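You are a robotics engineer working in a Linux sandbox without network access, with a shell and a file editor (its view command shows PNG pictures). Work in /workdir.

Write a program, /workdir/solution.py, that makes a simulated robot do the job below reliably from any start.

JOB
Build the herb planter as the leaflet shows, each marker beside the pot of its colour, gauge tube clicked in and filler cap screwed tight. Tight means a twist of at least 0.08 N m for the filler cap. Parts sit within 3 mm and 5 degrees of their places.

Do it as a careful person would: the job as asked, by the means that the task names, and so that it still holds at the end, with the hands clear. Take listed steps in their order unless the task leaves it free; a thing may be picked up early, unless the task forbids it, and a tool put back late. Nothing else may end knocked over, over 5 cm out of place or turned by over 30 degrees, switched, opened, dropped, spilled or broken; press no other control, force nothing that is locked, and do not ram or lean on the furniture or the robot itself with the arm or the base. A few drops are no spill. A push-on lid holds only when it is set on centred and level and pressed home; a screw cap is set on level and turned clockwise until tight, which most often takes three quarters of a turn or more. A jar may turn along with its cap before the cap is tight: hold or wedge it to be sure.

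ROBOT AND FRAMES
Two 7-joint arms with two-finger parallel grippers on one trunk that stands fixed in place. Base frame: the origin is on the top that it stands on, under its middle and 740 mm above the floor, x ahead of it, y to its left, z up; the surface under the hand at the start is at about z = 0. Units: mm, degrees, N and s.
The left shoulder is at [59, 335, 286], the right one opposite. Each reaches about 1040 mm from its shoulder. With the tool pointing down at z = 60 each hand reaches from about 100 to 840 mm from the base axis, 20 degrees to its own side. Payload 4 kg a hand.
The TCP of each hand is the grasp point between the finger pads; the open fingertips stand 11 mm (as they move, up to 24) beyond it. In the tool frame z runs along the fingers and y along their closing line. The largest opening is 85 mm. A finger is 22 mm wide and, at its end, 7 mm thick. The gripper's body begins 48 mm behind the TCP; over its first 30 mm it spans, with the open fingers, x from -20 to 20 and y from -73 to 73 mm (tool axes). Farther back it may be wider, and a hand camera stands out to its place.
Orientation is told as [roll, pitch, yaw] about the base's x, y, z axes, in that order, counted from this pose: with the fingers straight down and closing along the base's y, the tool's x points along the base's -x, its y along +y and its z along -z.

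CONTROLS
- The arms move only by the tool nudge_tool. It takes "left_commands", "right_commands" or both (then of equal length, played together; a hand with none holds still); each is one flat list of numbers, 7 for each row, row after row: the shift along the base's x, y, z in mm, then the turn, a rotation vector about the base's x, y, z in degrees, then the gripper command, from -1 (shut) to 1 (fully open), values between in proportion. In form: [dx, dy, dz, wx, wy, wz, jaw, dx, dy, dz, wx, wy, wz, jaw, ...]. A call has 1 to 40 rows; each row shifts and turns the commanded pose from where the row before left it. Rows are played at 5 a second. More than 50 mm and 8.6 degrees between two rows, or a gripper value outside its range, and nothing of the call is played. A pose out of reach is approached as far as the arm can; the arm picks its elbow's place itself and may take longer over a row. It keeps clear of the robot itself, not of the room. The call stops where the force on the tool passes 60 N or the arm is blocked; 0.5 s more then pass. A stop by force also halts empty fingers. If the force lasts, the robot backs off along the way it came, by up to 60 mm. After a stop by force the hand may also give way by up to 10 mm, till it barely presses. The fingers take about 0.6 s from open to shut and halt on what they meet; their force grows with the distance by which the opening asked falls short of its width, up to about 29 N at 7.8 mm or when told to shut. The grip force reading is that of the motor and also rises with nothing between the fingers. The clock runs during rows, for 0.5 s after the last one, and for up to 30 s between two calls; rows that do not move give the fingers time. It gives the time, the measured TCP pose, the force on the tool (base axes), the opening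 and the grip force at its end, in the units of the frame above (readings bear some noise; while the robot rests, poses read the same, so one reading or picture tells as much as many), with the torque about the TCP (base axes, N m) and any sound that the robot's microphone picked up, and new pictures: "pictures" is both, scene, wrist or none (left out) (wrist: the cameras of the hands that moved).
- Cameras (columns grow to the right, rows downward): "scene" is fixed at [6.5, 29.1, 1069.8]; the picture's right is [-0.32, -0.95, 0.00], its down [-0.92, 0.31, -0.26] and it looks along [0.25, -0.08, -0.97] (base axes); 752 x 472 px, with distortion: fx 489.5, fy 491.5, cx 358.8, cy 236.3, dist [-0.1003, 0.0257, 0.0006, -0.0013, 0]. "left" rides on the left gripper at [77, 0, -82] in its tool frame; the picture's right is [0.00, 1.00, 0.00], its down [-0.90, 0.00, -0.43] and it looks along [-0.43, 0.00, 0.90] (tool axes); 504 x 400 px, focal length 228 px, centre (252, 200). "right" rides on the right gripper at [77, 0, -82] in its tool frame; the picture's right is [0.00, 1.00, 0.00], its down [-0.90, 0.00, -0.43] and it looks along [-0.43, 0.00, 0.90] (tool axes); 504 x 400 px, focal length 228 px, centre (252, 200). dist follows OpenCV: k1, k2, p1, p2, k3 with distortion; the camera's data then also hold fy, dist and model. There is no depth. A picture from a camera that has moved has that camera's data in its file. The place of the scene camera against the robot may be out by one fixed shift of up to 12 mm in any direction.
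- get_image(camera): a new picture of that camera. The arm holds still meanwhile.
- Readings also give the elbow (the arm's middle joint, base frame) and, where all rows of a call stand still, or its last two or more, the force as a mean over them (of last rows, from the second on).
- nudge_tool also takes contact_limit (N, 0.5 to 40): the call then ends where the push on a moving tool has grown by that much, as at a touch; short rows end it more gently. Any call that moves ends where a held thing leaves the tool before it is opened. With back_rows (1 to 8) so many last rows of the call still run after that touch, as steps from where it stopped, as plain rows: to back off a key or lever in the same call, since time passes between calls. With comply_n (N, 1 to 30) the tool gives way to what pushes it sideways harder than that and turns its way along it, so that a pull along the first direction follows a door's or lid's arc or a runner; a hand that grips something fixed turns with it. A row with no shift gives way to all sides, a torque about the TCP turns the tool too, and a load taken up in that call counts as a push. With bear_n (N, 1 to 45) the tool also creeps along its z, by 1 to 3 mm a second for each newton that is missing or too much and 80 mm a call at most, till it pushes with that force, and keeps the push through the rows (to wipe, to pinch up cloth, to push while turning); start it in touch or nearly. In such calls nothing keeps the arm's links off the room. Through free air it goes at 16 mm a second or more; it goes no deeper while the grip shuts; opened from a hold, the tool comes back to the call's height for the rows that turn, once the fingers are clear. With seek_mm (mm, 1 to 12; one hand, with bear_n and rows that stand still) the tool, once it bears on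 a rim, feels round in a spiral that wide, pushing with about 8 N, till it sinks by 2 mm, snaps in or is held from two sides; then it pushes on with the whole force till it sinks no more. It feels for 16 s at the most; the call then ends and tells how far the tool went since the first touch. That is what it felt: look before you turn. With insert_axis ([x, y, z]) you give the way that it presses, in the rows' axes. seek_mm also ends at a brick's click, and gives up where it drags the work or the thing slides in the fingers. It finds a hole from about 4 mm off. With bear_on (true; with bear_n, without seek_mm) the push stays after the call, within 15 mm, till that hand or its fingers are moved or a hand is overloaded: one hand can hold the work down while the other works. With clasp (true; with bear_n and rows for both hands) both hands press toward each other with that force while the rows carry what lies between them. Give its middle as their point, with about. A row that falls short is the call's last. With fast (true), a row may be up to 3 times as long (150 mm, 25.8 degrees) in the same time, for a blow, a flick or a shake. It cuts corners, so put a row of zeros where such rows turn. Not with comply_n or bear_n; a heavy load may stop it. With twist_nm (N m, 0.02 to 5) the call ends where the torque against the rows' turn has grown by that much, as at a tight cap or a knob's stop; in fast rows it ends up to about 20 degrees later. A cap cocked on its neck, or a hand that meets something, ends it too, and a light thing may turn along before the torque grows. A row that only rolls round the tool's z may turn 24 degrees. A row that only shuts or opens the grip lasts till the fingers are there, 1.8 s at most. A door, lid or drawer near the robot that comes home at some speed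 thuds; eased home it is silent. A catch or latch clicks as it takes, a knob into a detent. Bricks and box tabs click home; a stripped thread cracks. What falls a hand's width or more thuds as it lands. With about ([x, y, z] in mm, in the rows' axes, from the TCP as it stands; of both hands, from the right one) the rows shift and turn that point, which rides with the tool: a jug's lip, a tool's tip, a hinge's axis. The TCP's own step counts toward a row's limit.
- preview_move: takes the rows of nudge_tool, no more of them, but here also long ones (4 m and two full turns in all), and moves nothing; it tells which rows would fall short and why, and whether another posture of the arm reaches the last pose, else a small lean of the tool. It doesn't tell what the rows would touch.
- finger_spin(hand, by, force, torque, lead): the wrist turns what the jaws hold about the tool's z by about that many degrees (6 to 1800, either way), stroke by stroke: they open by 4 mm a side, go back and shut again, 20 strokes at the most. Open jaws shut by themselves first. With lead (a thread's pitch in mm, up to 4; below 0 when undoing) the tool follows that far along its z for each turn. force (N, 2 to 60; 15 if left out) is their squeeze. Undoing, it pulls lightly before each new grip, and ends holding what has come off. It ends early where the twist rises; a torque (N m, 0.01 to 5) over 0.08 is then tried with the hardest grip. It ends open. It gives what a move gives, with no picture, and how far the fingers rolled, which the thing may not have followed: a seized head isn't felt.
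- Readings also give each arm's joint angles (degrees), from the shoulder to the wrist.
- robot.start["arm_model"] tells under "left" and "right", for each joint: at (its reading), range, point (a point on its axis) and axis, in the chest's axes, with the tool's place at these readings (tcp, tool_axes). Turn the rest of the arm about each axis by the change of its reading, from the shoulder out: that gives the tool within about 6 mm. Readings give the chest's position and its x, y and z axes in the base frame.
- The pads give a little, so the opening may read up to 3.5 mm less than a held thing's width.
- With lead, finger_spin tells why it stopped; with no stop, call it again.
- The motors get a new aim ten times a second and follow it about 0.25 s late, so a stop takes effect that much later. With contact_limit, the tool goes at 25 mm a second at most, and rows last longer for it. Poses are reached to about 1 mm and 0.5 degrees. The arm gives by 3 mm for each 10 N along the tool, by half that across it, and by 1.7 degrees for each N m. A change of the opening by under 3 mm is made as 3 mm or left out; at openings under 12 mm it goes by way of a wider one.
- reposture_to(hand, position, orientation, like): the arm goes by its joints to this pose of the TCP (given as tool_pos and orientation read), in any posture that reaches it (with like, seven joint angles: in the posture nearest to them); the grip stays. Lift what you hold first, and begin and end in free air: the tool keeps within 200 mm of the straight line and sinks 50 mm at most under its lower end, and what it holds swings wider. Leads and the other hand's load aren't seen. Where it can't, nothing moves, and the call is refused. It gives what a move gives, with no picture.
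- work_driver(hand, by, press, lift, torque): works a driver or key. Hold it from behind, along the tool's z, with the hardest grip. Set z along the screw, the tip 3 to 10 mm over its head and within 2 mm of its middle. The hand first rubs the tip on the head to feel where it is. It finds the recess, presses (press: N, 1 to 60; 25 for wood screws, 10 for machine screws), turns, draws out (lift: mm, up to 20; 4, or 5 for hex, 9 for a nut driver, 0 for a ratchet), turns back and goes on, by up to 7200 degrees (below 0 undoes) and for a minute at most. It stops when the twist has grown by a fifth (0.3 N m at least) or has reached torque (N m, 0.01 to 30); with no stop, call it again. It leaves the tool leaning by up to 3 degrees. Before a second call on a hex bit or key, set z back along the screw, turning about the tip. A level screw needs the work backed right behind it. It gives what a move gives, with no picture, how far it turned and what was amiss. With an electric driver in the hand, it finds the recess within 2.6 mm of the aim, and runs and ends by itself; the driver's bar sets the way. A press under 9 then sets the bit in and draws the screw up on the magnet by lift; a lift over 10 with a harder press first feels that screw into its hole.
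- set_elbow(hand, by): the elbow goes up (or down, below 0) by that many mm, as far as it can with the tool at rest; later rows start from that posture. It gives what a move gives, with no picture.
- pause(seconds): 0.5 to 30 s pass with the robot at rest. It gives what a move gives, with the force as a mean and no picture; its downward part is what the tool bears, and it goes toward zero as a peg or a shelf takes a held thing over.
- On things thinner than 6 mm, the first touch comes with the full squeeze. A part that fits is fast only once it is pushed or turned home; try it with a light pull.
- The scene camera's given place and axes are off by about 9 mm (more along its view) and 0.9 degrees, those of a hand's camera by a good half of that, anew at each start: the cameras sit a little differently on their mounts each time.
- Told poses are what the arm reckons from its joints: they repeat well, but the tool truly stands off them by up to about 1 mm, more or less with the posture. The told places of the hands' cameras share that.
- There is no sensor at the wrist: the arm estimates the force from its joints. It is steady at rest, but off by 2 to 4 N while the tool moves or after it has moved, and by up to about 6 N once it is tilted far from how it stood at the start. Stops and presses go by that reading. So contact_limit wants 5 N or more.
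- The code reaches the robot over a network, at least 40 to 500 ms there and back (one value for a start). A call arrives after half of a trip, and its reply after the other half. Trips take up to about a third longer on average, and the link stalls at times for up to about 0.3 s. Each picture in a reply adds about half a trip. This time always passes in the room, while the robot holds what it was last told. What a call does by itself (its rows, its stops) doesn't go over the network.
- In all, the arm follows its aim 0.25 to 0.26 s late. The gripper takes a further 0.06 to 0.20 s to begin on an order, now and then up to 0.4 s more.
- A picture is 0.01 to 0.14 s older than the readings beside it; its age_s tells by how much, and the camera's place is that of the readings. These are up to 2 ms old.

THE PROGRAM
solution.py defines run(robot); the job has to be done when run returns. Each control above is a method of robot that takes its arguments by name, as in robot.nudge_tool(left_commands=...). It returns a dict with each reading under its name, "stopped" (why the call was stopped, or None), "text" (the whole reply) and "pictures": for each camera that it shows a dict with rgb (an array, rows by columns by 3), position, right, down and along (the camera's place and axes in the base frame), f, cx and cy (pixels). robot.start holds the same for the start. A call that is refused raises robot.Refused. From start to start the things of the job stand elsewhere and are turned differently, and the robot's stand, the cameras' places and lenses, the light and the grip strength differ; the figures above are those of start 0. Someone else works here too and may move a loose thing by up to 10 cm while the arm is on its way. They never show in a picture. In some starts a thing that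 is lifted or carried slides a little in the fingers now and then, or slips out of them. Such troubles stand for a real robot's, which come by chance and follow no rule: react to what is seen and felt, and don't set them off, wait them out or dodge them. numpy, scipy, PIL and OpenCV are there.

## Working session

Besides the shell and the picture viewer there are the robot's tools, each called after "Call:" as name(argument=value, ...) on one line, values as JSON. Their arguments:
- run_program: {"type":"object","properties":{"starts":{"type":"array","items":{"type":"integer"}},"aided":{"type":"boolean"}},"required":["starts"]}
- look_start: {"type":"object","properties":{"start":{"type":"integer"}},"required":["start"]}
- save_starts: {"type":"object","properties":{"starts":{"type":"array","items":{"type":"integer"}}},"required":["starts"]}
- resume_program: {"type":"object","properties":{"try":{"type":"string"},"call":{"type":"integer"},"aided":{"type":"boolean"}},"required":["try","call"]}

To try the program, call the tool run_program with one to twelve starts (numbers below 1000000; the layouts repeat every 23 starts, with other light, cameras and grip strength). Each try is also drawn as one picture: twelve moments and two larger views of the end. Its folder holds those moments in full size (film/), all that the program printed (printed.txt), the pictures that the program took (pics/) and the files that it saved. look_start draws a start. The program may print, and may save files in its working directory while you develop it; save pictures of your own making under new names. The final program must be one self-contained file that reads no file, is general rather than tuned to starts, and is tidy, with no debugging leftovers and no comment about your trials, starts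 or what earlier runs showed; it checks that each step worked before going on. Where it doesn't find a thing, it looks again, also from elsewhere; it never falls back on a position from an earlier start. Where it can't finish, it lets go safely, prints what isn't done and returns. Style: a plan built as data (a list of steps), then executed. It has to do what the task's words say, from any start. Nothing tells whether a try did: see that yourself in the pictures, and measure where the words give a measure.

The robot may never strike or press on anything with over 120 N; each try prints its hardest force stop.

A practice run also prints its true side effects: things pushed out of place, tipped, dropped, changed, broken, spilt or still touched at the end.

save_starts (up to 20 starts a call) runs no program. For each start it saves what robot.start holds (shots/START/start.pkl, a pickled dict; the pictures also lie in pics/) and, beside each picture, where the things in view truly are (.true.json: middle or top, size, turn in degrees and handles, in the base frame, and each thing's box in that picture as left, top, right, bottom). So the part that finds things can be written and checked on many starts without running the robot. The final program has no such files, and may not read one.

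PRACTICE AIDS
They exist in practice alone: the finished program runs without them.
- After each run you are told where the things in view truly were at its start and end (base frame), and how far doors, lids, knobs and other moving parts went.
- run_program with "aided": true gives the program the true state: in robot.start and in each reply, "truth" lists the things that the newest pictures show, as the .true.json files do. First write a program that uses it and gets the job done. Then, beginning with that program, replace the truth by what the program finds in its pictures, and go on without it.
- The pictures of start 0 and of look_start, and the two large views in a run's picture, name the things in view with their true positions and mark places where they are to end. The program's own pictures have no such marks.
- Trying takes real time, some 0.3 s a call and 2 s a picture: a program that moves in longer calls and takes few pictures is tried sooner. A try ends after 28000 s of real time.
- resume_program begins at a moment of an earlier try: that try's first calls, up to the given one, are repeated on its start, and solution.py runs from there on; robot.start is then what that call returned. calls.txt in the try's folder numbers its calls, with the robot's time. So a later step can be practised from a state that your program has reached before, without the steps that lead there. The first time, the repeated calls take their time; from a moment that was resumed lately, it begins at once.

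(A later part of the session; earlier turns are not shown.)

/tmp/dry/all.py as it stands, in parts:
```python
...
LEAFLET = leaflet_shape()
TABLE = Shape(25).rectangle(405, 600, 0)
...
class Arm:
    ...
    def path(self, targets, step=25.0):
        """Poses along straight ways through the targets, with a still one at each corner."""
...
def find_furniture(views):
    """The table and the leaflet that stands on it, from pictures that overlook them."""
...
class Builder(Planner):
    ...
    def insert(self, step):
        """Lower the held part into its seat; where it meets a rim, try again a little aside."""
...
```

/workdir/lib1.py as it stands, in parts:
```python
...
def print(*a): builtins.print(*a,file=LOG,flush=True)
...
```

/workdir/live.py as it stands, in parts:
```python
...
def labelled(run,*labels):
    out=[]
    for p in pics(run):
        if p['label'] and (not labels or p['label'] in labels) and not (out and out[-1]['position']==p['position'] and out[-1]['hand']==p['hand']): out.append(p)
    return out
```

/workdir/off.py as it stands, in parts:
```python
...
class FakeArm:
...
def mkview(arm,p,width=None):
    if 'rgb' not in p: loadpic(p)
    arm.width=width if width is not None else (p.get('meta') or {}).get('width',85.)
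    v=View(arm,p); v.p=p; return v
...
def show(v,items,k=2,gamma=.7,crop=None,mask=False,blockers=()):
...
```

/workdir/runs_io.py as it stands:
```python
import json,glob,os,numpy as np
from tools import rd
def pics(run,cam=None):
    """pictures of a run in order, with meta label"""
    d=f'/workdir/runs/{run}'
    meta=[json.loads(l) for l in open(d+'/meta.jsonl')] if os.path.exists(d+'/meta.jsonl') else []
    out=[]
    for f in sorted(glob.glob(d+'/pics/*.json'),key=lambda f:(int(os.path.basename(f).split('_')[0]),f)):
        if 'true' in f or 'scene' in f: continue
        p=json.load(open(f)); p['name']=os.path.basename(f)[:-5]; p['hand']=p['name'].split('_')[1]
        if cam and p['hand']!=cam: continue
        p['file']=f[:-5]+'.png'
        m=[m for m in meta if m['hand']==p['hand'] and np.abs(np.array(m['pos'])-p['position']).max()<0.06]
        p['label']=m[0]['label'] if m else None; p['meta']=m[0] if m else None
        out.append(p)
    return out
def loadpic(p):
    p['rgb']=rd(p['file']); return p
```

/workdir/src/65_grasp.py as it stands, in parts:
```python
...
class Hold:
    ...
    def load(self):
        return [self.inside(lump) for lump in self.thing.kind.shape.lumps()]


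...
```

```bash
cd /workdir && head -20 runs/022_start40/log.txt | cut -c1-200; ls runs/022_start40 runs/022_start40/pics; sed -n '/^STEP 9/,/^STEP 10/p' runs/022_start26/log.txt | cut -c1-230 | grep -v "^      truth" | head -90
```

```text
   visit: the right arm has no free way
   visit: the right arm has no free way
   visit: the right arm has no free way
   visit: the right arm has no free way
   visit: the right arm has no free way
   visit: the right arm has no free way
   visit: the right arm has no free way
   visit: the right arm has no free way
   visit: the right arm has no free way
   gather tank 
   visit: the right arm has no free way
   visit: the right arm has no free way
   visit: the right arm has no free way
   visit: the right arm has no free way
   visit: the right arm has no free way
   visit: the right arm has no free way
   visit: the right arm has no free way
   visit: the right arm has no free way
   visit: the right arm has no free way
   gather tank 
runs/022_start40:
calls.txt
film
film.png
joints.jsonl
log.txt
meta.jsonl
pics
printed.txt
solution.py

runs/022_start40/pics:
000_left.json
000_left.png
000_right.json
000_right.png
000_scene.json
000_scene.png
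007_right.json
007_right.png
008_left.json
008_left.png
STEP 9 purple pot call 261 t 685 cpu 101 real 1156
   direct cost 4.24
   left at [131.4 103.5   0.1] tilt 0 lean 34 width 57 opening 77.0 [-36.3  36.7   0.  133.7  42.2  40.6  11.5]
    refit purple pot 1 share 0.78 moved [1.6 0.9 0.5 0.  0.  0. ] z 0.6
    colours ['green 0.00', 'purple 0.78', 'yellow 0.00', 'orange 0.00']
    refit purple pot 2 share 0.78 moved [ 0.2 -0.1  0.2 -0.   0.   0. ] z 0.8
    shut on 57.5 28.2 left 0.4 [ 0.5  0.7 -0.2 -0.2  0.  -0.2]
    in hand support 0.72 y -0.1 [-0.  0. -0. -0.  0. -0.]
      [269 nudge_tool t=705] stopped in row 4 (left hand): the held thing left the tool; the commanded pose is now the measured one
  TROUBLE the left arm was stopped: stopped in row 4 (left hand): the held thing left the tool; the commanded pose is now the measured one
  DROPPED at [138.8 105.7  81.4]
   sighted purple pot 3 
   sighted purple pot 6 
   sighted purple pot 15 0.06 [467.2 285.7  28.7] -50 89 | 0.06 [435.3 289.8  27.5] 98 72 | 0.05 [433.1 291.4  31.2] 94 68
   sighted purple pot 24 
  TROUBLE the purple pot is nowhere to be seen
   sighted purple pot 3 
   sighted purple pot 6 
   sighted purple pot 15 0.06 [462.9 298.4  28. ] -70 72 | 0.06 [464.9 297.4  28.2] -85 89 | 0.05 [464.9 287.1  31.2] -55 90
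   sighted purple pot 24 
  TROUBLE the purple pot is nowhere to be seen
   sighted purple pot 3 
   sighted purple pot 6 
   sighted purple pot 15 0.05 [467.5 286.   28.9] -55 89 | 0.05 [457.2 300.3  28.7] -55 89 | 0.05 [467.5 286.2  28.8] -55 90
   sighted purple pot 24 
  TROUBLE the purple pot is nowhere to be seen
   sighted purple pot 3 
   sighted purple pot 6 
      [454 reposture_to t=1273] heard: thud | stopped (left hand): the held thing left the tool; the commanded pose is now the measured one
   visit: the left arm was stopped: stopped (left hand): the held thing left the tool; the commanded pose is now the measured one
   sighted purple pot 14 0.06 [306.9 233.3  32. ] -105 123 | 0.06 [300.7 232.1  28.2] -117 89 | 0.05 [306.1 234.   30.1] -104 124
   sighted purple pot 23 0.14 [303.9 231.9  28.2] -92 89 | 0.12 [300.6 234.6  27. ] -125 89 | 0.12 [299.3 234.3  27.4] -118 73
  TROUBLE the purple pot is nowhere to be seen
   sighted purple pot 3 0.41 [303.  237.2  22.8] 98 70 | 0.30 [307.3 237.9  27.9] -68 95 | 0.30 [304.8 235.4  28.4] -69 89
   sighted purple pot 4 0.65 [298.4 234.2  28.1] 110 73 | 0.58 [298.3 234.2  28. ] 110 73 | 0.42 [295.1 232.7  28.4] 112 82
   sighted dome 4 0.26 [214.6 195.7  26.9] -63 90 | 0.25 [214.9 195.5  30.2] -67 91 | 0.25 [216.6 192.8  27.4] 93 137
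   sighted purple marker 4 
   direct cost inf
   stopover cost 5.92 [ 201.4 -438.8    0. ] yaw 0 tilt 0
   left at [271.5 224.4  19.1] tilt 73 lean 30 width 57 opening 77.0 [ -5.5  41.7   0.  116.2  16.2  50.7  12.1]
    refit purple pot 1 share 0.77 moved [ 0.3  0.1  2.3 -0.  -0.6 -0.2] z 19.9
    colours ['green 0.00', 'purple 0.77', 'yellow 0.00', 'orange 0.00']
    refit purple pot 2 share 0.83 moved [ 0.1 -0.3 -0.2 -0.  -0.1 -0. ] z 19.5
    shut on 56.8 28.6 left 0.7 [ 0.5 -0.2 -0.1 -0.2 -0.1 -0.1]
    in hand support 0.67 y -0.3 [ 0.1 -0.2 -0.5  0.2  0.  -0. ]
    goal cost 0.91 rise 7 [-65.   69.4   0.   51.   51.2  51.7 -95.3]
    held 0.72 / 0.72 width 56.8 [-0.   1.1  0.2  1.6  0.   0. ]
      [505 nudge_tool t=1487] stopped in row 9 (left hand): TOUCH
    set down, left 1.1
    open T 0.06
   sighted purple pot 4 0.78 [ 202.3 -441.3   30.8] 0 0 | 0.46 [ 202.3 -441.4   45.3] -0 180 | 0.44 [ 202.3 -441.4   45.4] -0 180
   direct cost 3.97
   left at [ 202.3 -441.3    0.8] tilt 0 lean 34 width 57 opening 77.0 [-69.4  65.1   0.   53.3  37.6  45.1 106.1]
    refit purple pot 1 share 0.81 moved [-0.1  1.1 -0.6 -0.   0.   0. ] z 0.2
    colours ['green 0.00', 'purple 0.81', 'yellow 0.00', 'orange 0.00']
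    refit purple pot 2 share 0.72 moved [ 0. -0.  0. -0.  0. -0.] z 0.3
    shut on 57.5 28.9 left 0.5 [ 0.5  0.7 -0.4  0.1 -0.   0.1]
    in hand support 0.61 y -0.2 [-0.  0. -0. -0. -0.  0.]
    goal cost 1.25 rise 35 [-79.4  43.8   0.   95.8 -50.8  44.8 -64. ]
   refused [-69.1  56.5   0.3  46.6  30.5  57.9 116.9] (array([-74.7,  30.8,   0. ,  82.2, -37.4,  61.4, -90.5]), 0) [ 366.6 -163.   267.2]
   refused [-69.1  56.5   0.3  46.6  30.5  57.9 116.9] (array([-72. ,  43.7,   0. ,  64.4,  -3.3,  59.7,  13.1]), 0) [ 277.8 -288.2  190.5]
    held 0.59 / 0.59 width 57.5 [-0.  0.  0. -0. -0.  0.]
    refit deck 1 share 0.69 moved [-0.3  0.  -0.6  0.   0.  -0. ] z 52.5
    check purple pot 1 share 0.09 judge 0.00 [ 0.3  0.4  0.  -0.1  0.   0. ]
    empty False
    held 0.61 / 0.61 width 57.5 [-0.  0. -0. -0. -0.  0.]
    refit deck 2 share 0.64 moved [-0.2 -0.   0.4 -0.   0.  -0.1] z 52.9
    foot seen off by [ 0. -0. -0.]
      [536 nudge_tool t=1580] stopped in row 14 (left hand): TOUCH
    lowered [0. 0. 0.] left 1.2 off [ 0.  -0.5  1.2] F [-2.1  0.1  0.3]
    open T 0.18
    check purple pot 1 share 0.75 judge 0.75 [ 0.2  1.4  0.2  0.1 -0.   0. ]
STEP 10 yellow pot call 538 t 1584 cpu 283 real 2736
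```

```bash
cd /workdir && sed -n '266,275p' runs/022_start26/calls.txt | cut -c1-250; python3 - <<'E'
import json
M=[json.loads(l) for l in open('/workdir/runs/022_start26/meta.jsonl')]
for m in M:
    if 264<m['n']<300 or 450<m['n']<460: print(m['n'],m['label'],m['hand'],round(m['width'],1),[round(x) for x in m['pos']])
E
ls runs/022_start26/pics | awk -F_ '$1>=266 && $1<285' | grep png
```

```text
266 697.0 s nudge_tool
267 701.1 s nudge_tool
268 703.0 s nudge_tool
269 704.9 s nudge_tool
270 706.0 s nudge_tool
271 707.6 s nudge_tool
272 712.1 s reposture_to
273 716.8 s reposture_to
274 717.0 s get_image
275 722.3 s reposture_to
265 over left 77.5 [245, 135, 126]
268 shut left 57.5 [246, 134, 82]
274 visit right 66.5 [219, 106, 317]
276 visit right 66.5 [138, 185, 318]
278 visit right 66.5 [59, 105, 317]
280 visit right 66.5 [144, 103, 328]
282 visit right 66.5 [137, 102, 328]
284 visit right 66.5 [216, 85, 317]
286 visit right 66.5 [407, -614, 327]
288 visit right 66.5 [246, -494, 328]
290 visit right 66.5 [407, -374, 328]
292 visit right 66.5 [246, -340, 317]
294 visit right 66.5 [407, -135, 326]
296 visit right 66.5 [247, -24, 327]
299 visit left 30.4 [408, 340, 332]
452 visit right 66.5 [247, -24, 328]
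456 visit left 0.0 [247, 222, 332]
458 visit left 0.0 [406, 102, 331]
267_right.png
270_right.png
271_right.png
274_right.png
278_right.png
279_right.png
```

```bash
cd /workdir && python3 - <<'E'
from off import *
P=pics('022_start26')
L=[p for p in P if p['hand']=='left']
import json
M=[json.loads(l) for l in open('/workdir/runs/022_start26/meta.jsonl')]
ims=[]
for n in (268,299):
    m=[m for m in M if m['n']==n][0]
    p=[p for p in L if np.abs(np.array(m['pos'])-p['position']).max()<0.06][-1]
    ims.append(np.asarray(dict(p)['rgb']) if 'rgb' in p else cv2.imread(p['file'])[:,:,::-1])
cv2.imwrite('v/a.png',cv2.resize(np.hstack(ims),None,fx=1.4,fy=1.4)[:,:,::-1])
E
cat off.py | head -30
```

```text
# offline access to the program's modules
from tools import *
from runs_io import *
import glob,os,sys,time
for _f in sorted(glob.glob('/workdir/src/[1-8]*.py')): exec(compile(open(_f).read(),_f,'exec'))
np.set_printoptions(precision=2,suppress=True,linewidth=190)
class FakeArm:
    def __init__(s,name,corr=None):
        s.name=name; s.mount=MOUNT; s.calibrated=False; s.width=85.; s.tint=None
        if corr is not None: s.mount=MOUNT@Pose(turn(corr[3:]),corr[:3]); s.calibrated=True
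def mkview(arm,p,width=None):
    if 'rgb' not in p: loadpic(p)
    arm.width=width if width is not None else (p.get('meta') or {}).get('width',85.)
    v=View(arm,p); v.p=p; return v
def seat(arm):
    d=MOUNT.inv()@arm.mount; return np.r_[d.p,rotvec_of(d.R)]
def show(v,items,k=2,gamma=.7,crop=None,mask=False,blockers=()):
    im=np.clip(255*(v.rgb/255.)**gamma,0,255).astype(np.uint8)
    if mask: im=im.copy(); im[cv2.morphologyEx(v.clear,cv2.MORPH_GRADIENT,np.ones((2,2),np.uint8))>0]=(0,255,0)
    im=up(im,k); alluv=[]
    for shape,pose in items:
        P,n=seen_outline(shape,pose,v,blockers); uv=v.pixels(P[P[:,2]>20]); alluv.append(uv)
        for p in uv:
            if abs(p).max()<2000: cv2.circle(im,tuple(np.int32(((p+.5)*k-.5)*8)),6 if k<3 else 8,(255,0,0),-1,cv2.LINE_AA,3)
    if crop:
        uv=np.vstack(alluv); c=(uv.min(0)+uv.max(0))/2
        im=cv2.getRectSubPix(im,(int(crop*k),int(crop*k)),tuple(((c+.5)*k).astype(float)))
    return im
def LP(run,n): return pickle.load(open(f'/workdir/runs/{run}/{n}.pkl','rb'))
def truth_of(run):
```

```bash
cd /workdir && python3 - <<'E'
from off import *
P=pics('022_start26')
L=[p for p in P if p['hand']=='left']
import json
M=[json.loads(l) for l in open('/workdir/runs/022_start26/meta.jsonl')]
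ims=[]
for n,h in ((268,'left'),(299,'left'),(296,'right'),(456,'left')):
    m=[m for m in M if m['n']==n][0]
    p=dict([p for p in P if p['hand']==h and np.abs(np.array(m['pos'])-p['position']).max()<0.06][0]); loadpic(p)
    ims.append(np.asarray(p['rgb']))
cv2.imwrite('v/a.png',cv2.resize(np.vstack([np.hstack(ims[:2]),np.hstack(ims[2:])]),None,fx=1.2,fy=1.2)[:,:,::-1])
E
```

```text
(no output)
```

View /workdir/v/a.png

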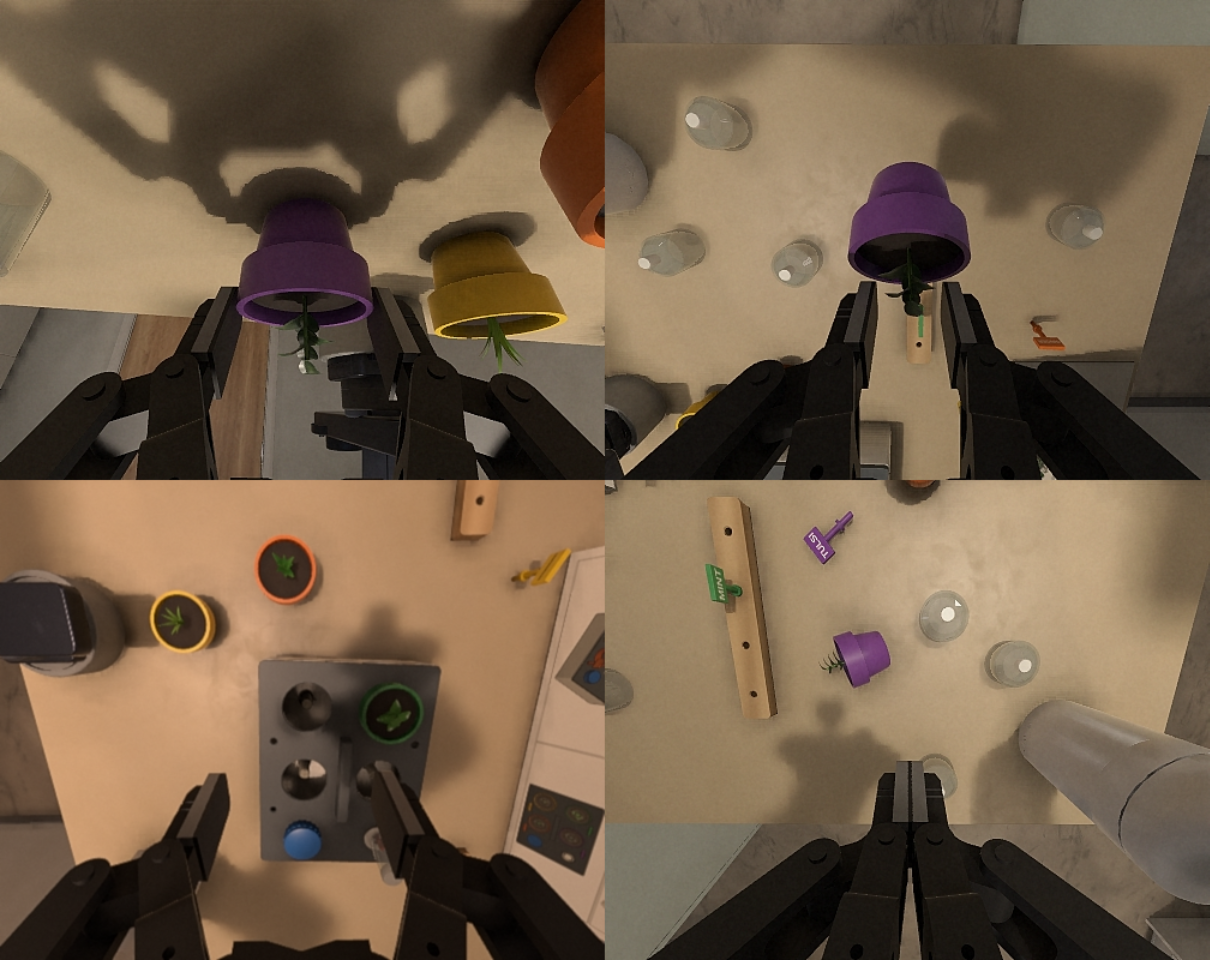

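```bash
cd /workdir && cat > /tmp/t11.py <<'E'
import sys; sys.path.insert(0,'/workdir')
from off import *
P=labelled('022_start40','park') if 0 else [p for p in pics('022_start40') if p['label']=='park']
views=[mkview(FakeArm(p['hand']),dict(p),85) for p in P]
table,leaflet=find_furniture(views); print(table.p,leaflet.p,leaflet.yaw)
cv2.imwrite('/workdir/v/a.png',np.hstack([show(v,[(TABLE,table),(LEAFLET,leaflet)],k=1.5) for v in views])[:,:,::-1])
import pickle,glob
for f in sorted(glob.glob('/workdir/runs/02[012]*/state00.pkl')+glob.glob('/workdir/runs/01[579]*/state00.pkl')):
    s=pickle.load(open(f,'rb')); print(f.split('/')[-2],s['table'][1][:2].round(),end='; ')
E
timeout 100 python3 /tmp/t11.py
```

```text
[338.05 120.54   0.  ] [545.03 128.94   6.5 ] 0.7263307210763918
015_start1 [ 341. -190.]; 015_start10 [342. -85.]; 015_start11 [ 335. -187.]; 015_start2 [ 336. -204.]; 015_start3 [ 334. -140.]; 015_start4 [ 334. -187.]; 015_start5 [ 342. -139.]; 015_start6 [ 328. -184.]; 015_start7 [ 337. -184.]; 015_start8 [ 328. -184.]; 015_start9 [ 328. -184.]; 017_start0 [ 338. -190.]; 017_start1 [ 341. -190.]; 017_start2 [ 336. -188.]; 017_start4 [ 334. -187.]; 017_start5 [ 331. -139.]; 017_start7 [ 340. -185.]; 019_start12 [ 328. -184.]; 019_start13 [ 334. -186.]; 019_start14 [ 335. -186.]; 019_start15 [ 335. -192.]; 019_start16 [ 343. -195.]; 019_start18 [ 334. -186.]; 019_start19 [ 328. -189.]; 020_start14 [ 335. -186.]; 020_start15 [ 335. -191.]; 020_start18 [ 334. -186.]; 020_start19 [ 328. -189.]; 020_start20 [329. -88.]; 020_start21 [ 312. -193.]; 020_start22 [ 331. -185.]; 021_start101 [ 340. -191.]; 021_start102 [333. -81.]; 021_start103 [ 335. -183.]; 021_start104 [ 340. -193.]; 022_start23 [ 331. -182.]; 022_start24 [ 331. -202.]; 022_start25 [ 341. -193.]; 022_start26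 [ 321. -139.]; 022_start27 [ 331. -188.]; 022_start33 [303. -95.]; 
```

View /workdir/v/a.png

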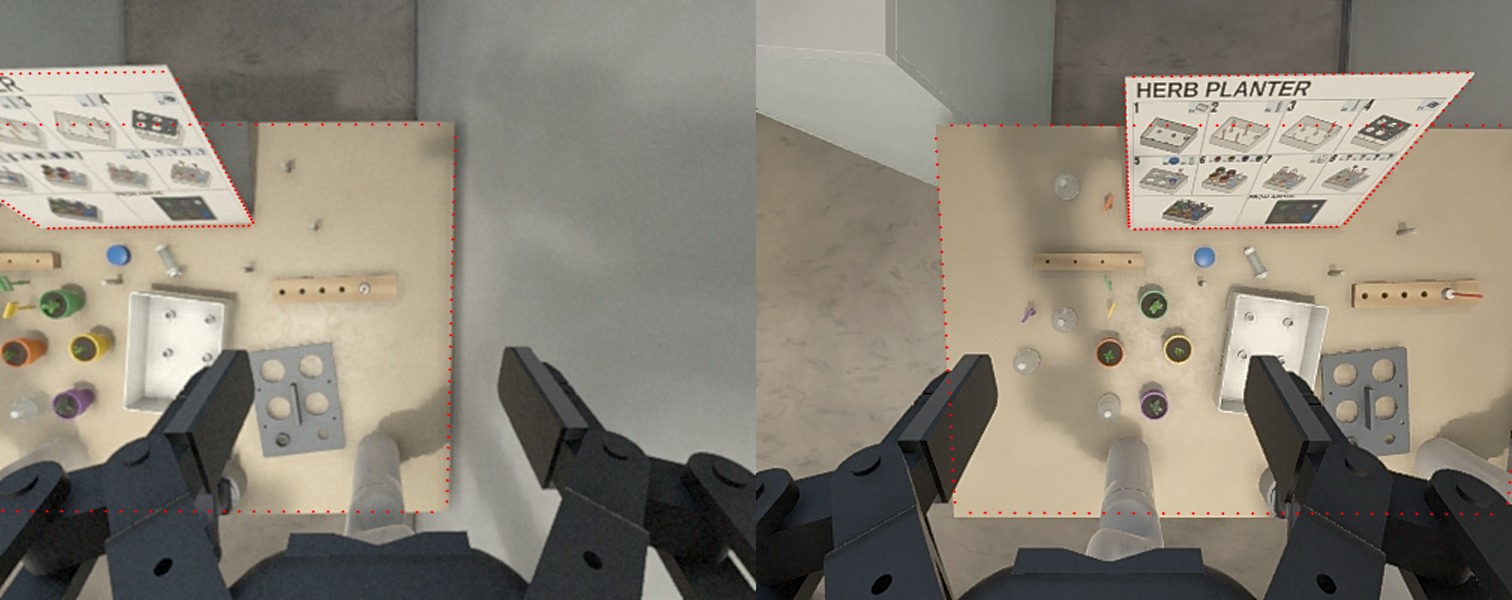

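```bash
cd /workdir && sed -n '/^STEP 12/,/^STEP 13/p' runs/022_start24/log.txt | cut -c1-200 | grep -E "sighted|INJ|at \[" | head; sed -n '/^STEP 18/,$p' runs/022_start27/log.txt | cut -c1-210 | grep -vE "colours|truth|direct cost|foot seen" | head -120
```

```text
   left at [252.2 196.8   1.9] tilt 0 lean 12 width 13.6 opening 33.6 [-33.7  25.2   0.  131.9   1.3  34.8   2.5]
   INJECTED from 67 [11.  19.1 -0. ] [-3.9 -2.7 40. ]
  DROPPED at [251.5 192.4 179.1]
   sighted dome 3 0.27 [108.3 273.2  26.8] -116 131 | 0.27 [120.6 265.8  24.3] 67 131 | 0.26 [111.2 271.7  23.3] -68 90
   sighted dome 4 0.29 [107.8 271.8  26.4] -49 131 | 0.28 [112.2 279.4  26. ] 152 131 | 0.27 [110.1 271.4  25.8] -0 0
STEP 18 yellow marker call 434 t 1144 cpu 128 real 1868
   stopover cost 15.54 [369.   -0.    2.7] yaw -30 tilt 72
   left at [491.4   6.5   1.9] tilt 72 lean 0 width 11 opening 20.0 [ -35.    50.6    0.    83.2    0.    46.2 -126.6]
    refit yellow marker 1 share 0.32 moved [ 0.3 -0.5 -0.  -0.8 -0.  -0.3] z 2.1
  TROUBLE the yellow marker was not found
   sighted yellow marker 3 0.40 [533.   19.8  13.7] -77 79 | 0.40 [533.   19.8  13.5] 104 79 | 0.40 [533.   19.8  13.5] -77 79
   sighted yellow marker 4 0.39 [533.2  20.3  14.5] -79 76 | 0.39 [533.2  20.3  14.7] -79 74 | 0.38 [533.2  20.3  14.8] 103 74
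   stopover cost 13.14 [309.2  59.7   2.7] yaw 120 tilt 72
   right at [490.5   7.1   3.7] tilt 76 lean 30 width 29.6 opening 49.6 [ 52.9  53.3   0.   84.3  40.8  49.  113.3]
    refit yellow marker 1 share 0.68 moved [ 1.   0.   1.1 -0.2  0.5 -0.1] z 4.3
    refit yellow marker 2 share 0.70 moved [-0.1 -0.6 -0.  -0.1  0.1 -0. ] z 4.8
    shut on 0.0 22.9 left -0.8 [-0.9  0.1  0.2  0.2 -0.   0.1]
  TROUBLE the fingers shut to 0 mm on the yellow marker
   sighted yellow marker 3 0.67 [523.   -0.8   2.9] 91 95 | 0.59 [523.   -0.8   2.6] 91 98 | 0.59 [523.   -0.8   2.9] 90 94
   sighted yellow marker 4 0.67 [524.   -1.5   4.4] 90 95 | 0.67 [524.   -1.4   4.5] 90 95 | 0.60 [524.   -1.5   4.4] 90 95
   stopover cost 10.66 [309.2  59.7   2.7] yaw 120 tilt 72
   right at [478.2  -1.8   8.1] tilt 95 lean 10 width 29.6 opening 49.6 [ 39.6  47.5   0.   91.9  11.5  33.3 131.5]
    refit yellow marker 1 share 0.71 moved [ 0.1  0.  -0.  -0.  -0.3  0. ] z 8.1
    refit yellow marker 2 share 0.67 moved [-0.1  0.  -0.2 -0.   0.3 -0. ] z 8.2
    shut on 30.0 29.5 left 0.2 [-0.6  0.3 -0.4 -0.2  0.  -0.1]
    in hand support 0.51 y -0.3 [-0.2 -0.8  0.  -1.8  0.   0. ]
   INJECTED from 58 [-0.9 -5.1  0. ] [ 0.4 -1.5 40. ]
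  TROUBLE injected drop
  DROPPED at [510.2  -3.1 124.6]
   sighted yellow marker 3 0.73 [510.3   1.6   4.2] 124 95 | 0.73 [510.3   1.6   4.2] 124 95 | 0.73 [510.3   1.6   4.2] 124 95
   sighted yellow marker 4 0.71 [509.3   2.3   3. ] 124 95 | 0.63 [509.3   2.3   3. ] 124 94 | 0.63 [509.3   2.3   3. ] 124 94
   stopover cost 16.57 [291.4 178.9   6.9] yaw 120 tilt 95
   right at [471.1 -23.1   6.7] tilt 95 lean 21 width 54.4 opening 63.4 [47.4 55.1  0.  76.6 21.4 59.5 64.3]
    refit yellow marker 1 share 0.68 moved [-1.6  0.9  0.5 -0.   0.2 -0. ] z 7.5
    refit yellow marker 2 share 0.61 moved [-0.1 -0.1 -0.1  0.   0.1 -0. ] z 7.4
    shut on 40.0 29.5 left -0.3 [-0.4  0.6 -1.1  0.1 -0.1  0.2]
  TROUBLE the fingers shut to 40 mm on the yellow marker
   sighted yellow marker 3 0.71 [504.5  -6.8   4.1] 122 95 | 0.71 [504.6  -6.9   4.1] 122 95 | 0.64 [504.7  -6.9   5.2] 122 91
   sighted yellow marker 4 0.73 [504.5  -7.2   4.5] 122 95 | 0.73 [504.5  -7.2   4.5] 122 95 | 0.64 [504.5  -7.3   4.4] 122 95
   stopover cost 11.62 [369.   -0.    2.7] yaw -30 tilt 72
   left at [465.6 -31.6   8.2] tilt 95 lean 10 width 5.6 opening 14.6 [ -35.9   52.     0.    80.6   11.8   51.8 -119.7]
   refused [ 43.6  31.1  -1.8  98.1  24.   39.  118. ] (array([  0., -15.,   0.,  70.,  -0.,  80.,   0.]), 0.034241286367043246) [ 427.5 -330.   653.6]
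    refit yellow marker 1 share 0.65 moved [ 1.4 -0.7 -0.5 -0.  -0.5  0. ] z 7.5
    refit yellow marker 2 share 0.58 moved [-0.1 -0.1  0.1  0.   0.3 -0. ] z 7.4
    shut on 5.9 27.9 left -0.2 [-0.8  0.8  1.   0.1 -0.1 -0.2]
    in hand support 0.00 y -0.0 [-0.  0. -0.  0.  0.  0.]
    goal cost 0.28 rise 7 [-44.7  48.    0.   91.2   4.   53.1  12. ]
    held 0.00 / 0.00 width 5.9 [ 0. -0. -0. -0.  0.  0.]
      [539 nudge_tool t=1593] stopped in row 9 (left hand): TOUCH
    set down, left -1.2
    open T 0.01
   sighted yellow marker 4 0.76 [333.1  23.2   4. ] -124 95 | 0.76 [333.1  23.2   4. ] -124 95 | 0.75 [332.9  23.2   4. ] -123 95
   stopover cost 9.50 [309.2  59.7   2.7] yaw 120 tilt 72
   right at [371.3  -2.2   7.7] tilt 95 lean 20 width 29.6 opening 49.6 [ 66.5  44.    0.  105.4  32.4  38.9  53. ]
    refit yellow marker 1 share 0.75 moved [-0.1  0.7  0.3  0.   0.2 -0. ] z 8.3
    refit yellow marker 2 share 0.75 moved [-0.1 -0.3 -0.  -0.   0.2 -0. ] z 8.0
    shut on 30.0 29.9 left 0.5 [-0.3  0.9 -0.6  0.   0.2  0.2]
    in hand support 0.63 y 0.0 [-0.  -0.6  0.4 -2.1  0.  -0. ]
    goal cost 0.29 rise 7 [  54.5   40.1    0.   104.9    4.    36.1 -117.8]
    held 0.75 / 0.77 width 30.0 [ 0.  -0.3 -0.2  0.1 -0.   0. ]
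    set down, left -4.9
    open T -0.02
   sighted yellow marker 4 0.72 [330.7  23.9   4.1] 30 95 | 0.64 [330.7  23.9   4. ] 30 95 | 0.64 [330.7  23.9   4. ] 30 95
   stopover cost 9.09 [263.2  73.7   2.7] yaw 150 tilt 72
   right at [307.7  63.6   7.7] tilt 95 lean 0 width 29.6 opening 49.6 [ 52.6  41.5   0.  106.5  -0.   32.   67.5]
    refit yellow marker 1 share 0.73 moved [-0.  -0.1  0.2 -0.  -0.   0. ] z 7.6
    refit yellow marker 2 share 0.73 moved [-0.  -0.2  0.1 -0.   0.2 -0. ] z 7.4
    shut on 30.0 30.0 left -0.1 [ 0.2  0.7 -0.3 -0.1  0.   0.2]
    in hand support 0.69 y -0.3 [-0.2 -2.3  1.1 -1.4  0.  -0. ]
    goal cost 0.26 rise 7 [ 73.6  44.4   0.  102.9  33.   43.3  50. ]
    held 0.70 / 0.72 width 30.0 [-0.  -0.9  0.5 -0.5  0.  -0. ]
      [587 nudge_tool t=1758] stopped in row 9 (right hand): TOUCH
    set down, left -0.2
    open T 0.25
   sighted yellow marker 4 0.74 [298.4  51.7   3.9] 59 95 | 0.74 [298.4  51.5   3.9] 59 95 | 0.66 [298.4  51.7   3.7] 59 96
   stopover cost 4.76 [331.1  21.9   0. ] yaw 90 tilt 0
   right at [259.   75.1   7.6] tilt 95 lean 60 width 29.6 opening 49.6 [ 21.3  66.8  -8.6  85.  -41.7  73.2 151.2]
    refit yellow marker 1 share 0.71 moved [ 0.3  0.1 -0.4 -0.  -0.6  0. ] z 7.7
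    refit yellow marker 2 share 0.75 moved [ 0.1 -0.4  0.1 -0.   0.4 -0. ] z 7.3
    shut on 30.0 30.1 left 0.3 [ 0.8  0.2  0.4  0.1 -0.1  0.1]
    in hand support 0.73 y -0.1 [-0.1 -1.2  0.1 -1.5  0.  -0. ]
    goal cost 0.78 rise 7 [ 37.   56.1   0.   75.4 -20.4  78.1 -27.4]
    held 0.74 / 0.77 width 30.0 [ 0.   0.7  0.4 -1.2  0.   0. ]
      [608 nudge_tool t=1855] stopped in row 9 (right hand): TOUCH
    set down, left 0.4
    open T 0.12
   sighted yellow marker 4 0.73 [331.5  22.8  46.8] 92 0 | 0.34 [331.4  23.   47.1] 65 0 | 0.27 [331.4  22.8  47.9] 125 0
   left at [331.5  22.8   0.8] tilt 0 lean 0 width 4.8 opening 24.8 [-48.9  34.1   0.  111.6  -0.   34.3 -39.5]
    refit yellow marker 1 share 0.76 moved [ 0.7  0.6 -0.  -0.2 -0.2 -1. ] z 0.8
    refit yellow marker 2 share 0.69 moved [ 1.   0.3 -0.6  0.3 -1.2 -0. ] z 0.2
    shut on 4.8 27.1 left -0.1 [-1.3  0.2  1.2  0.1 -0.  -0. ]
    in hand support 0.52 y -0.7 [ 0.  -0.  -0.6 -0.  -0.  -0. ]
    goal cost 1.24 rise 22 [-71.7  38.9   0.   88.4   0.   52.7 -27.1]
    held 0.53 / 0.53 width 4.8 [-0. -0.  0.  0. -0. -0.]
    refit deck 1 share 0.69 moved [-0.3 -0.9 -0.1  0.   0.   0. ] z 53.3
    check yellow marker 1 share 0.13 judge 0.00 [-0.1  2.7  0.1  0.4 -0.3 -0.7]
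    empty False
    held 0.43 / 0.52 width 4.8 [-0.  -0.  -1.1  0.   0.   0. ]
    refit deck 2 share 0.60 moved [0.1 0.  0.  0.  0.  0. ] z 53.3
      [634 nudge_tool t=1937] stopped in row 10 (left hand): TOUCH
    lowered [0. 0. 0.] left 1.2 off [ 0.2 -0.   1.2] F [ 1.3 -3.8  0.3]
    open T 0.03
    check yellow marker 1 share 0.64 judge 0.64 [-0.  -0.8 -0.1 -1.   0.2  0.2]
OUT OF TIME
END 636 1940.7 undone ['orange marker']
```

```bash
cd /workdir && ls runs/022_start24/ov*hunt* | head; python3 - <<'E'
import cv2,glob,numpy as np
F=sorted(glob.glob('/workdir/runs/022_start24/ov*hunt*'))[:4]
I=[cv2.resize(cv2.imread(f),None,fx=.7,fy=.7) for f in F]
cv2.imwrite('/workdir/v/a.png',np.vstack([np.hstack(I[:2]),np.hstack(I[2:])]))
E
```

```text
runs/022_start24/ov053_hunt_deck.jpg
runs/022_start24/ov054_hunt_deck.jpg
runs/022_start24/ov055_hunt_deck.jpg
runs/022_start24/ov056_hunt_deck.jpg
runs/022_start24/ov071_hunt_gaugetube.jpg
runs/022_start24/ov072_hunt_gaugetube.jpg
runs/022_start24/ov073_hunt_gaugetube.jpg
runs/022_start24/ov074_hunt_gaugetube.jpg
runs/022_start24/ov108_hunt_dome.jpg
runs/022_start24/ov109_hunt_dome.jpg
```

View /workdir/v/a.png

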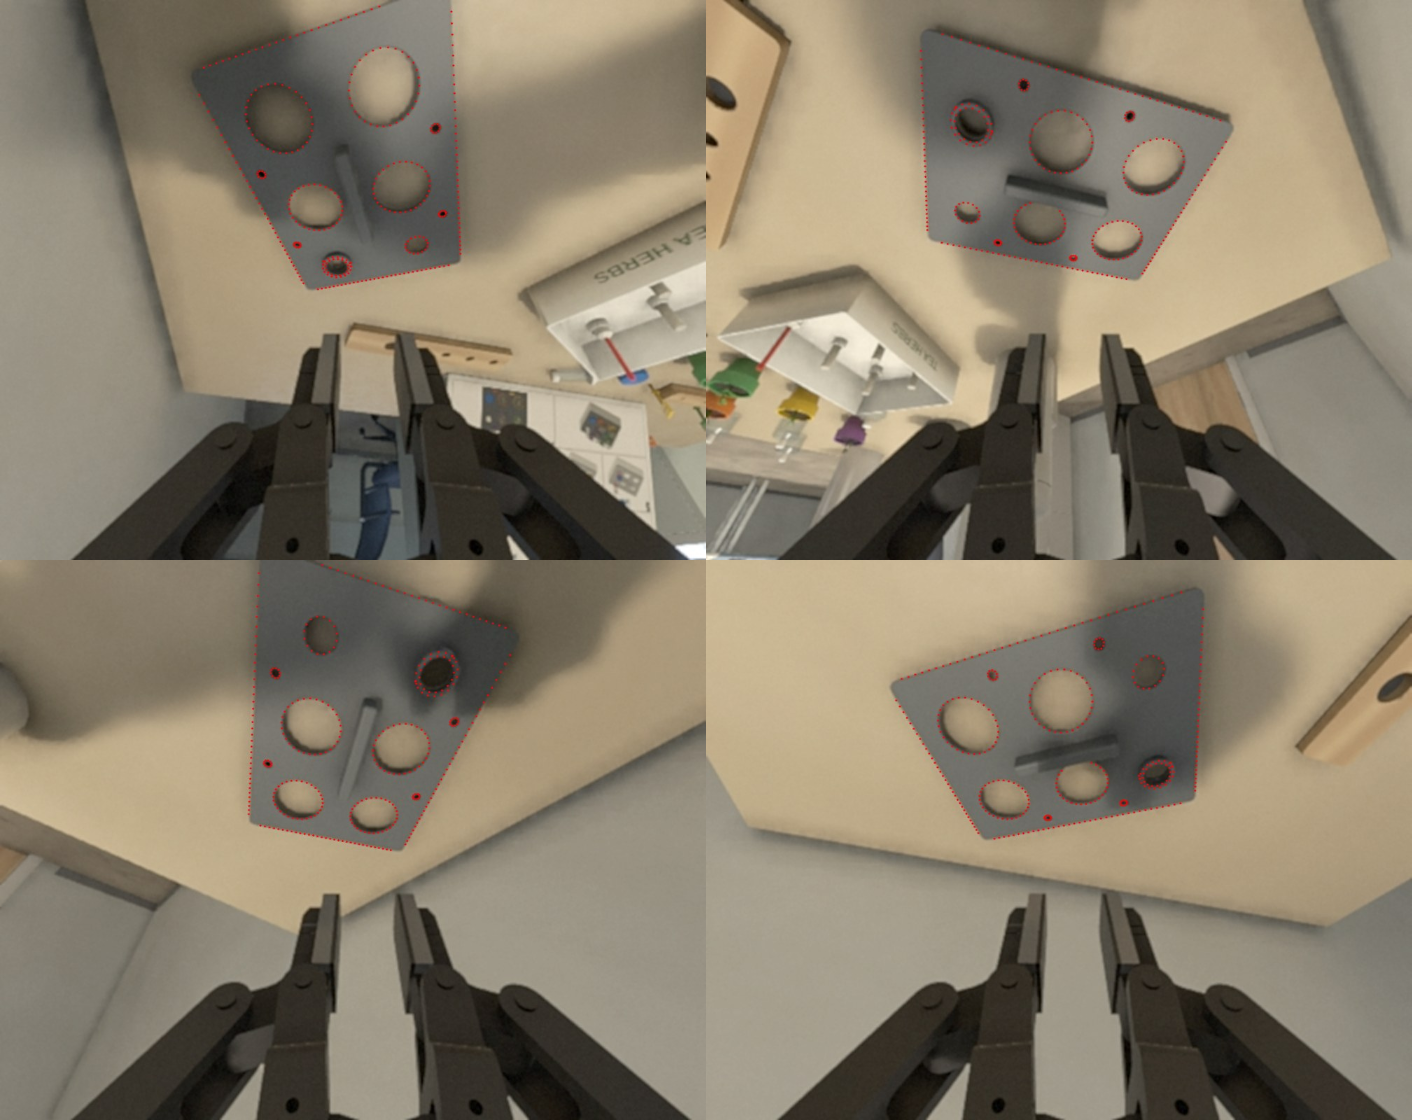

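```bash
cd /workdir && python3 - <<'E'
import cv2,glob,numpy as np
F=sorted(glob.glob('/workdir/runs/022_start24/ov*hunt_dome*'))[:4]
I=[cv2.resize(cv2.imread(f),None,fx=.7,fy=.7) for f in F]
cv2.imwrite('/workdir/v/a.png',np.vstack([np.hstack(I[:2]),np.hstack(I[2:])]))
E
```

```text
(no output)
```

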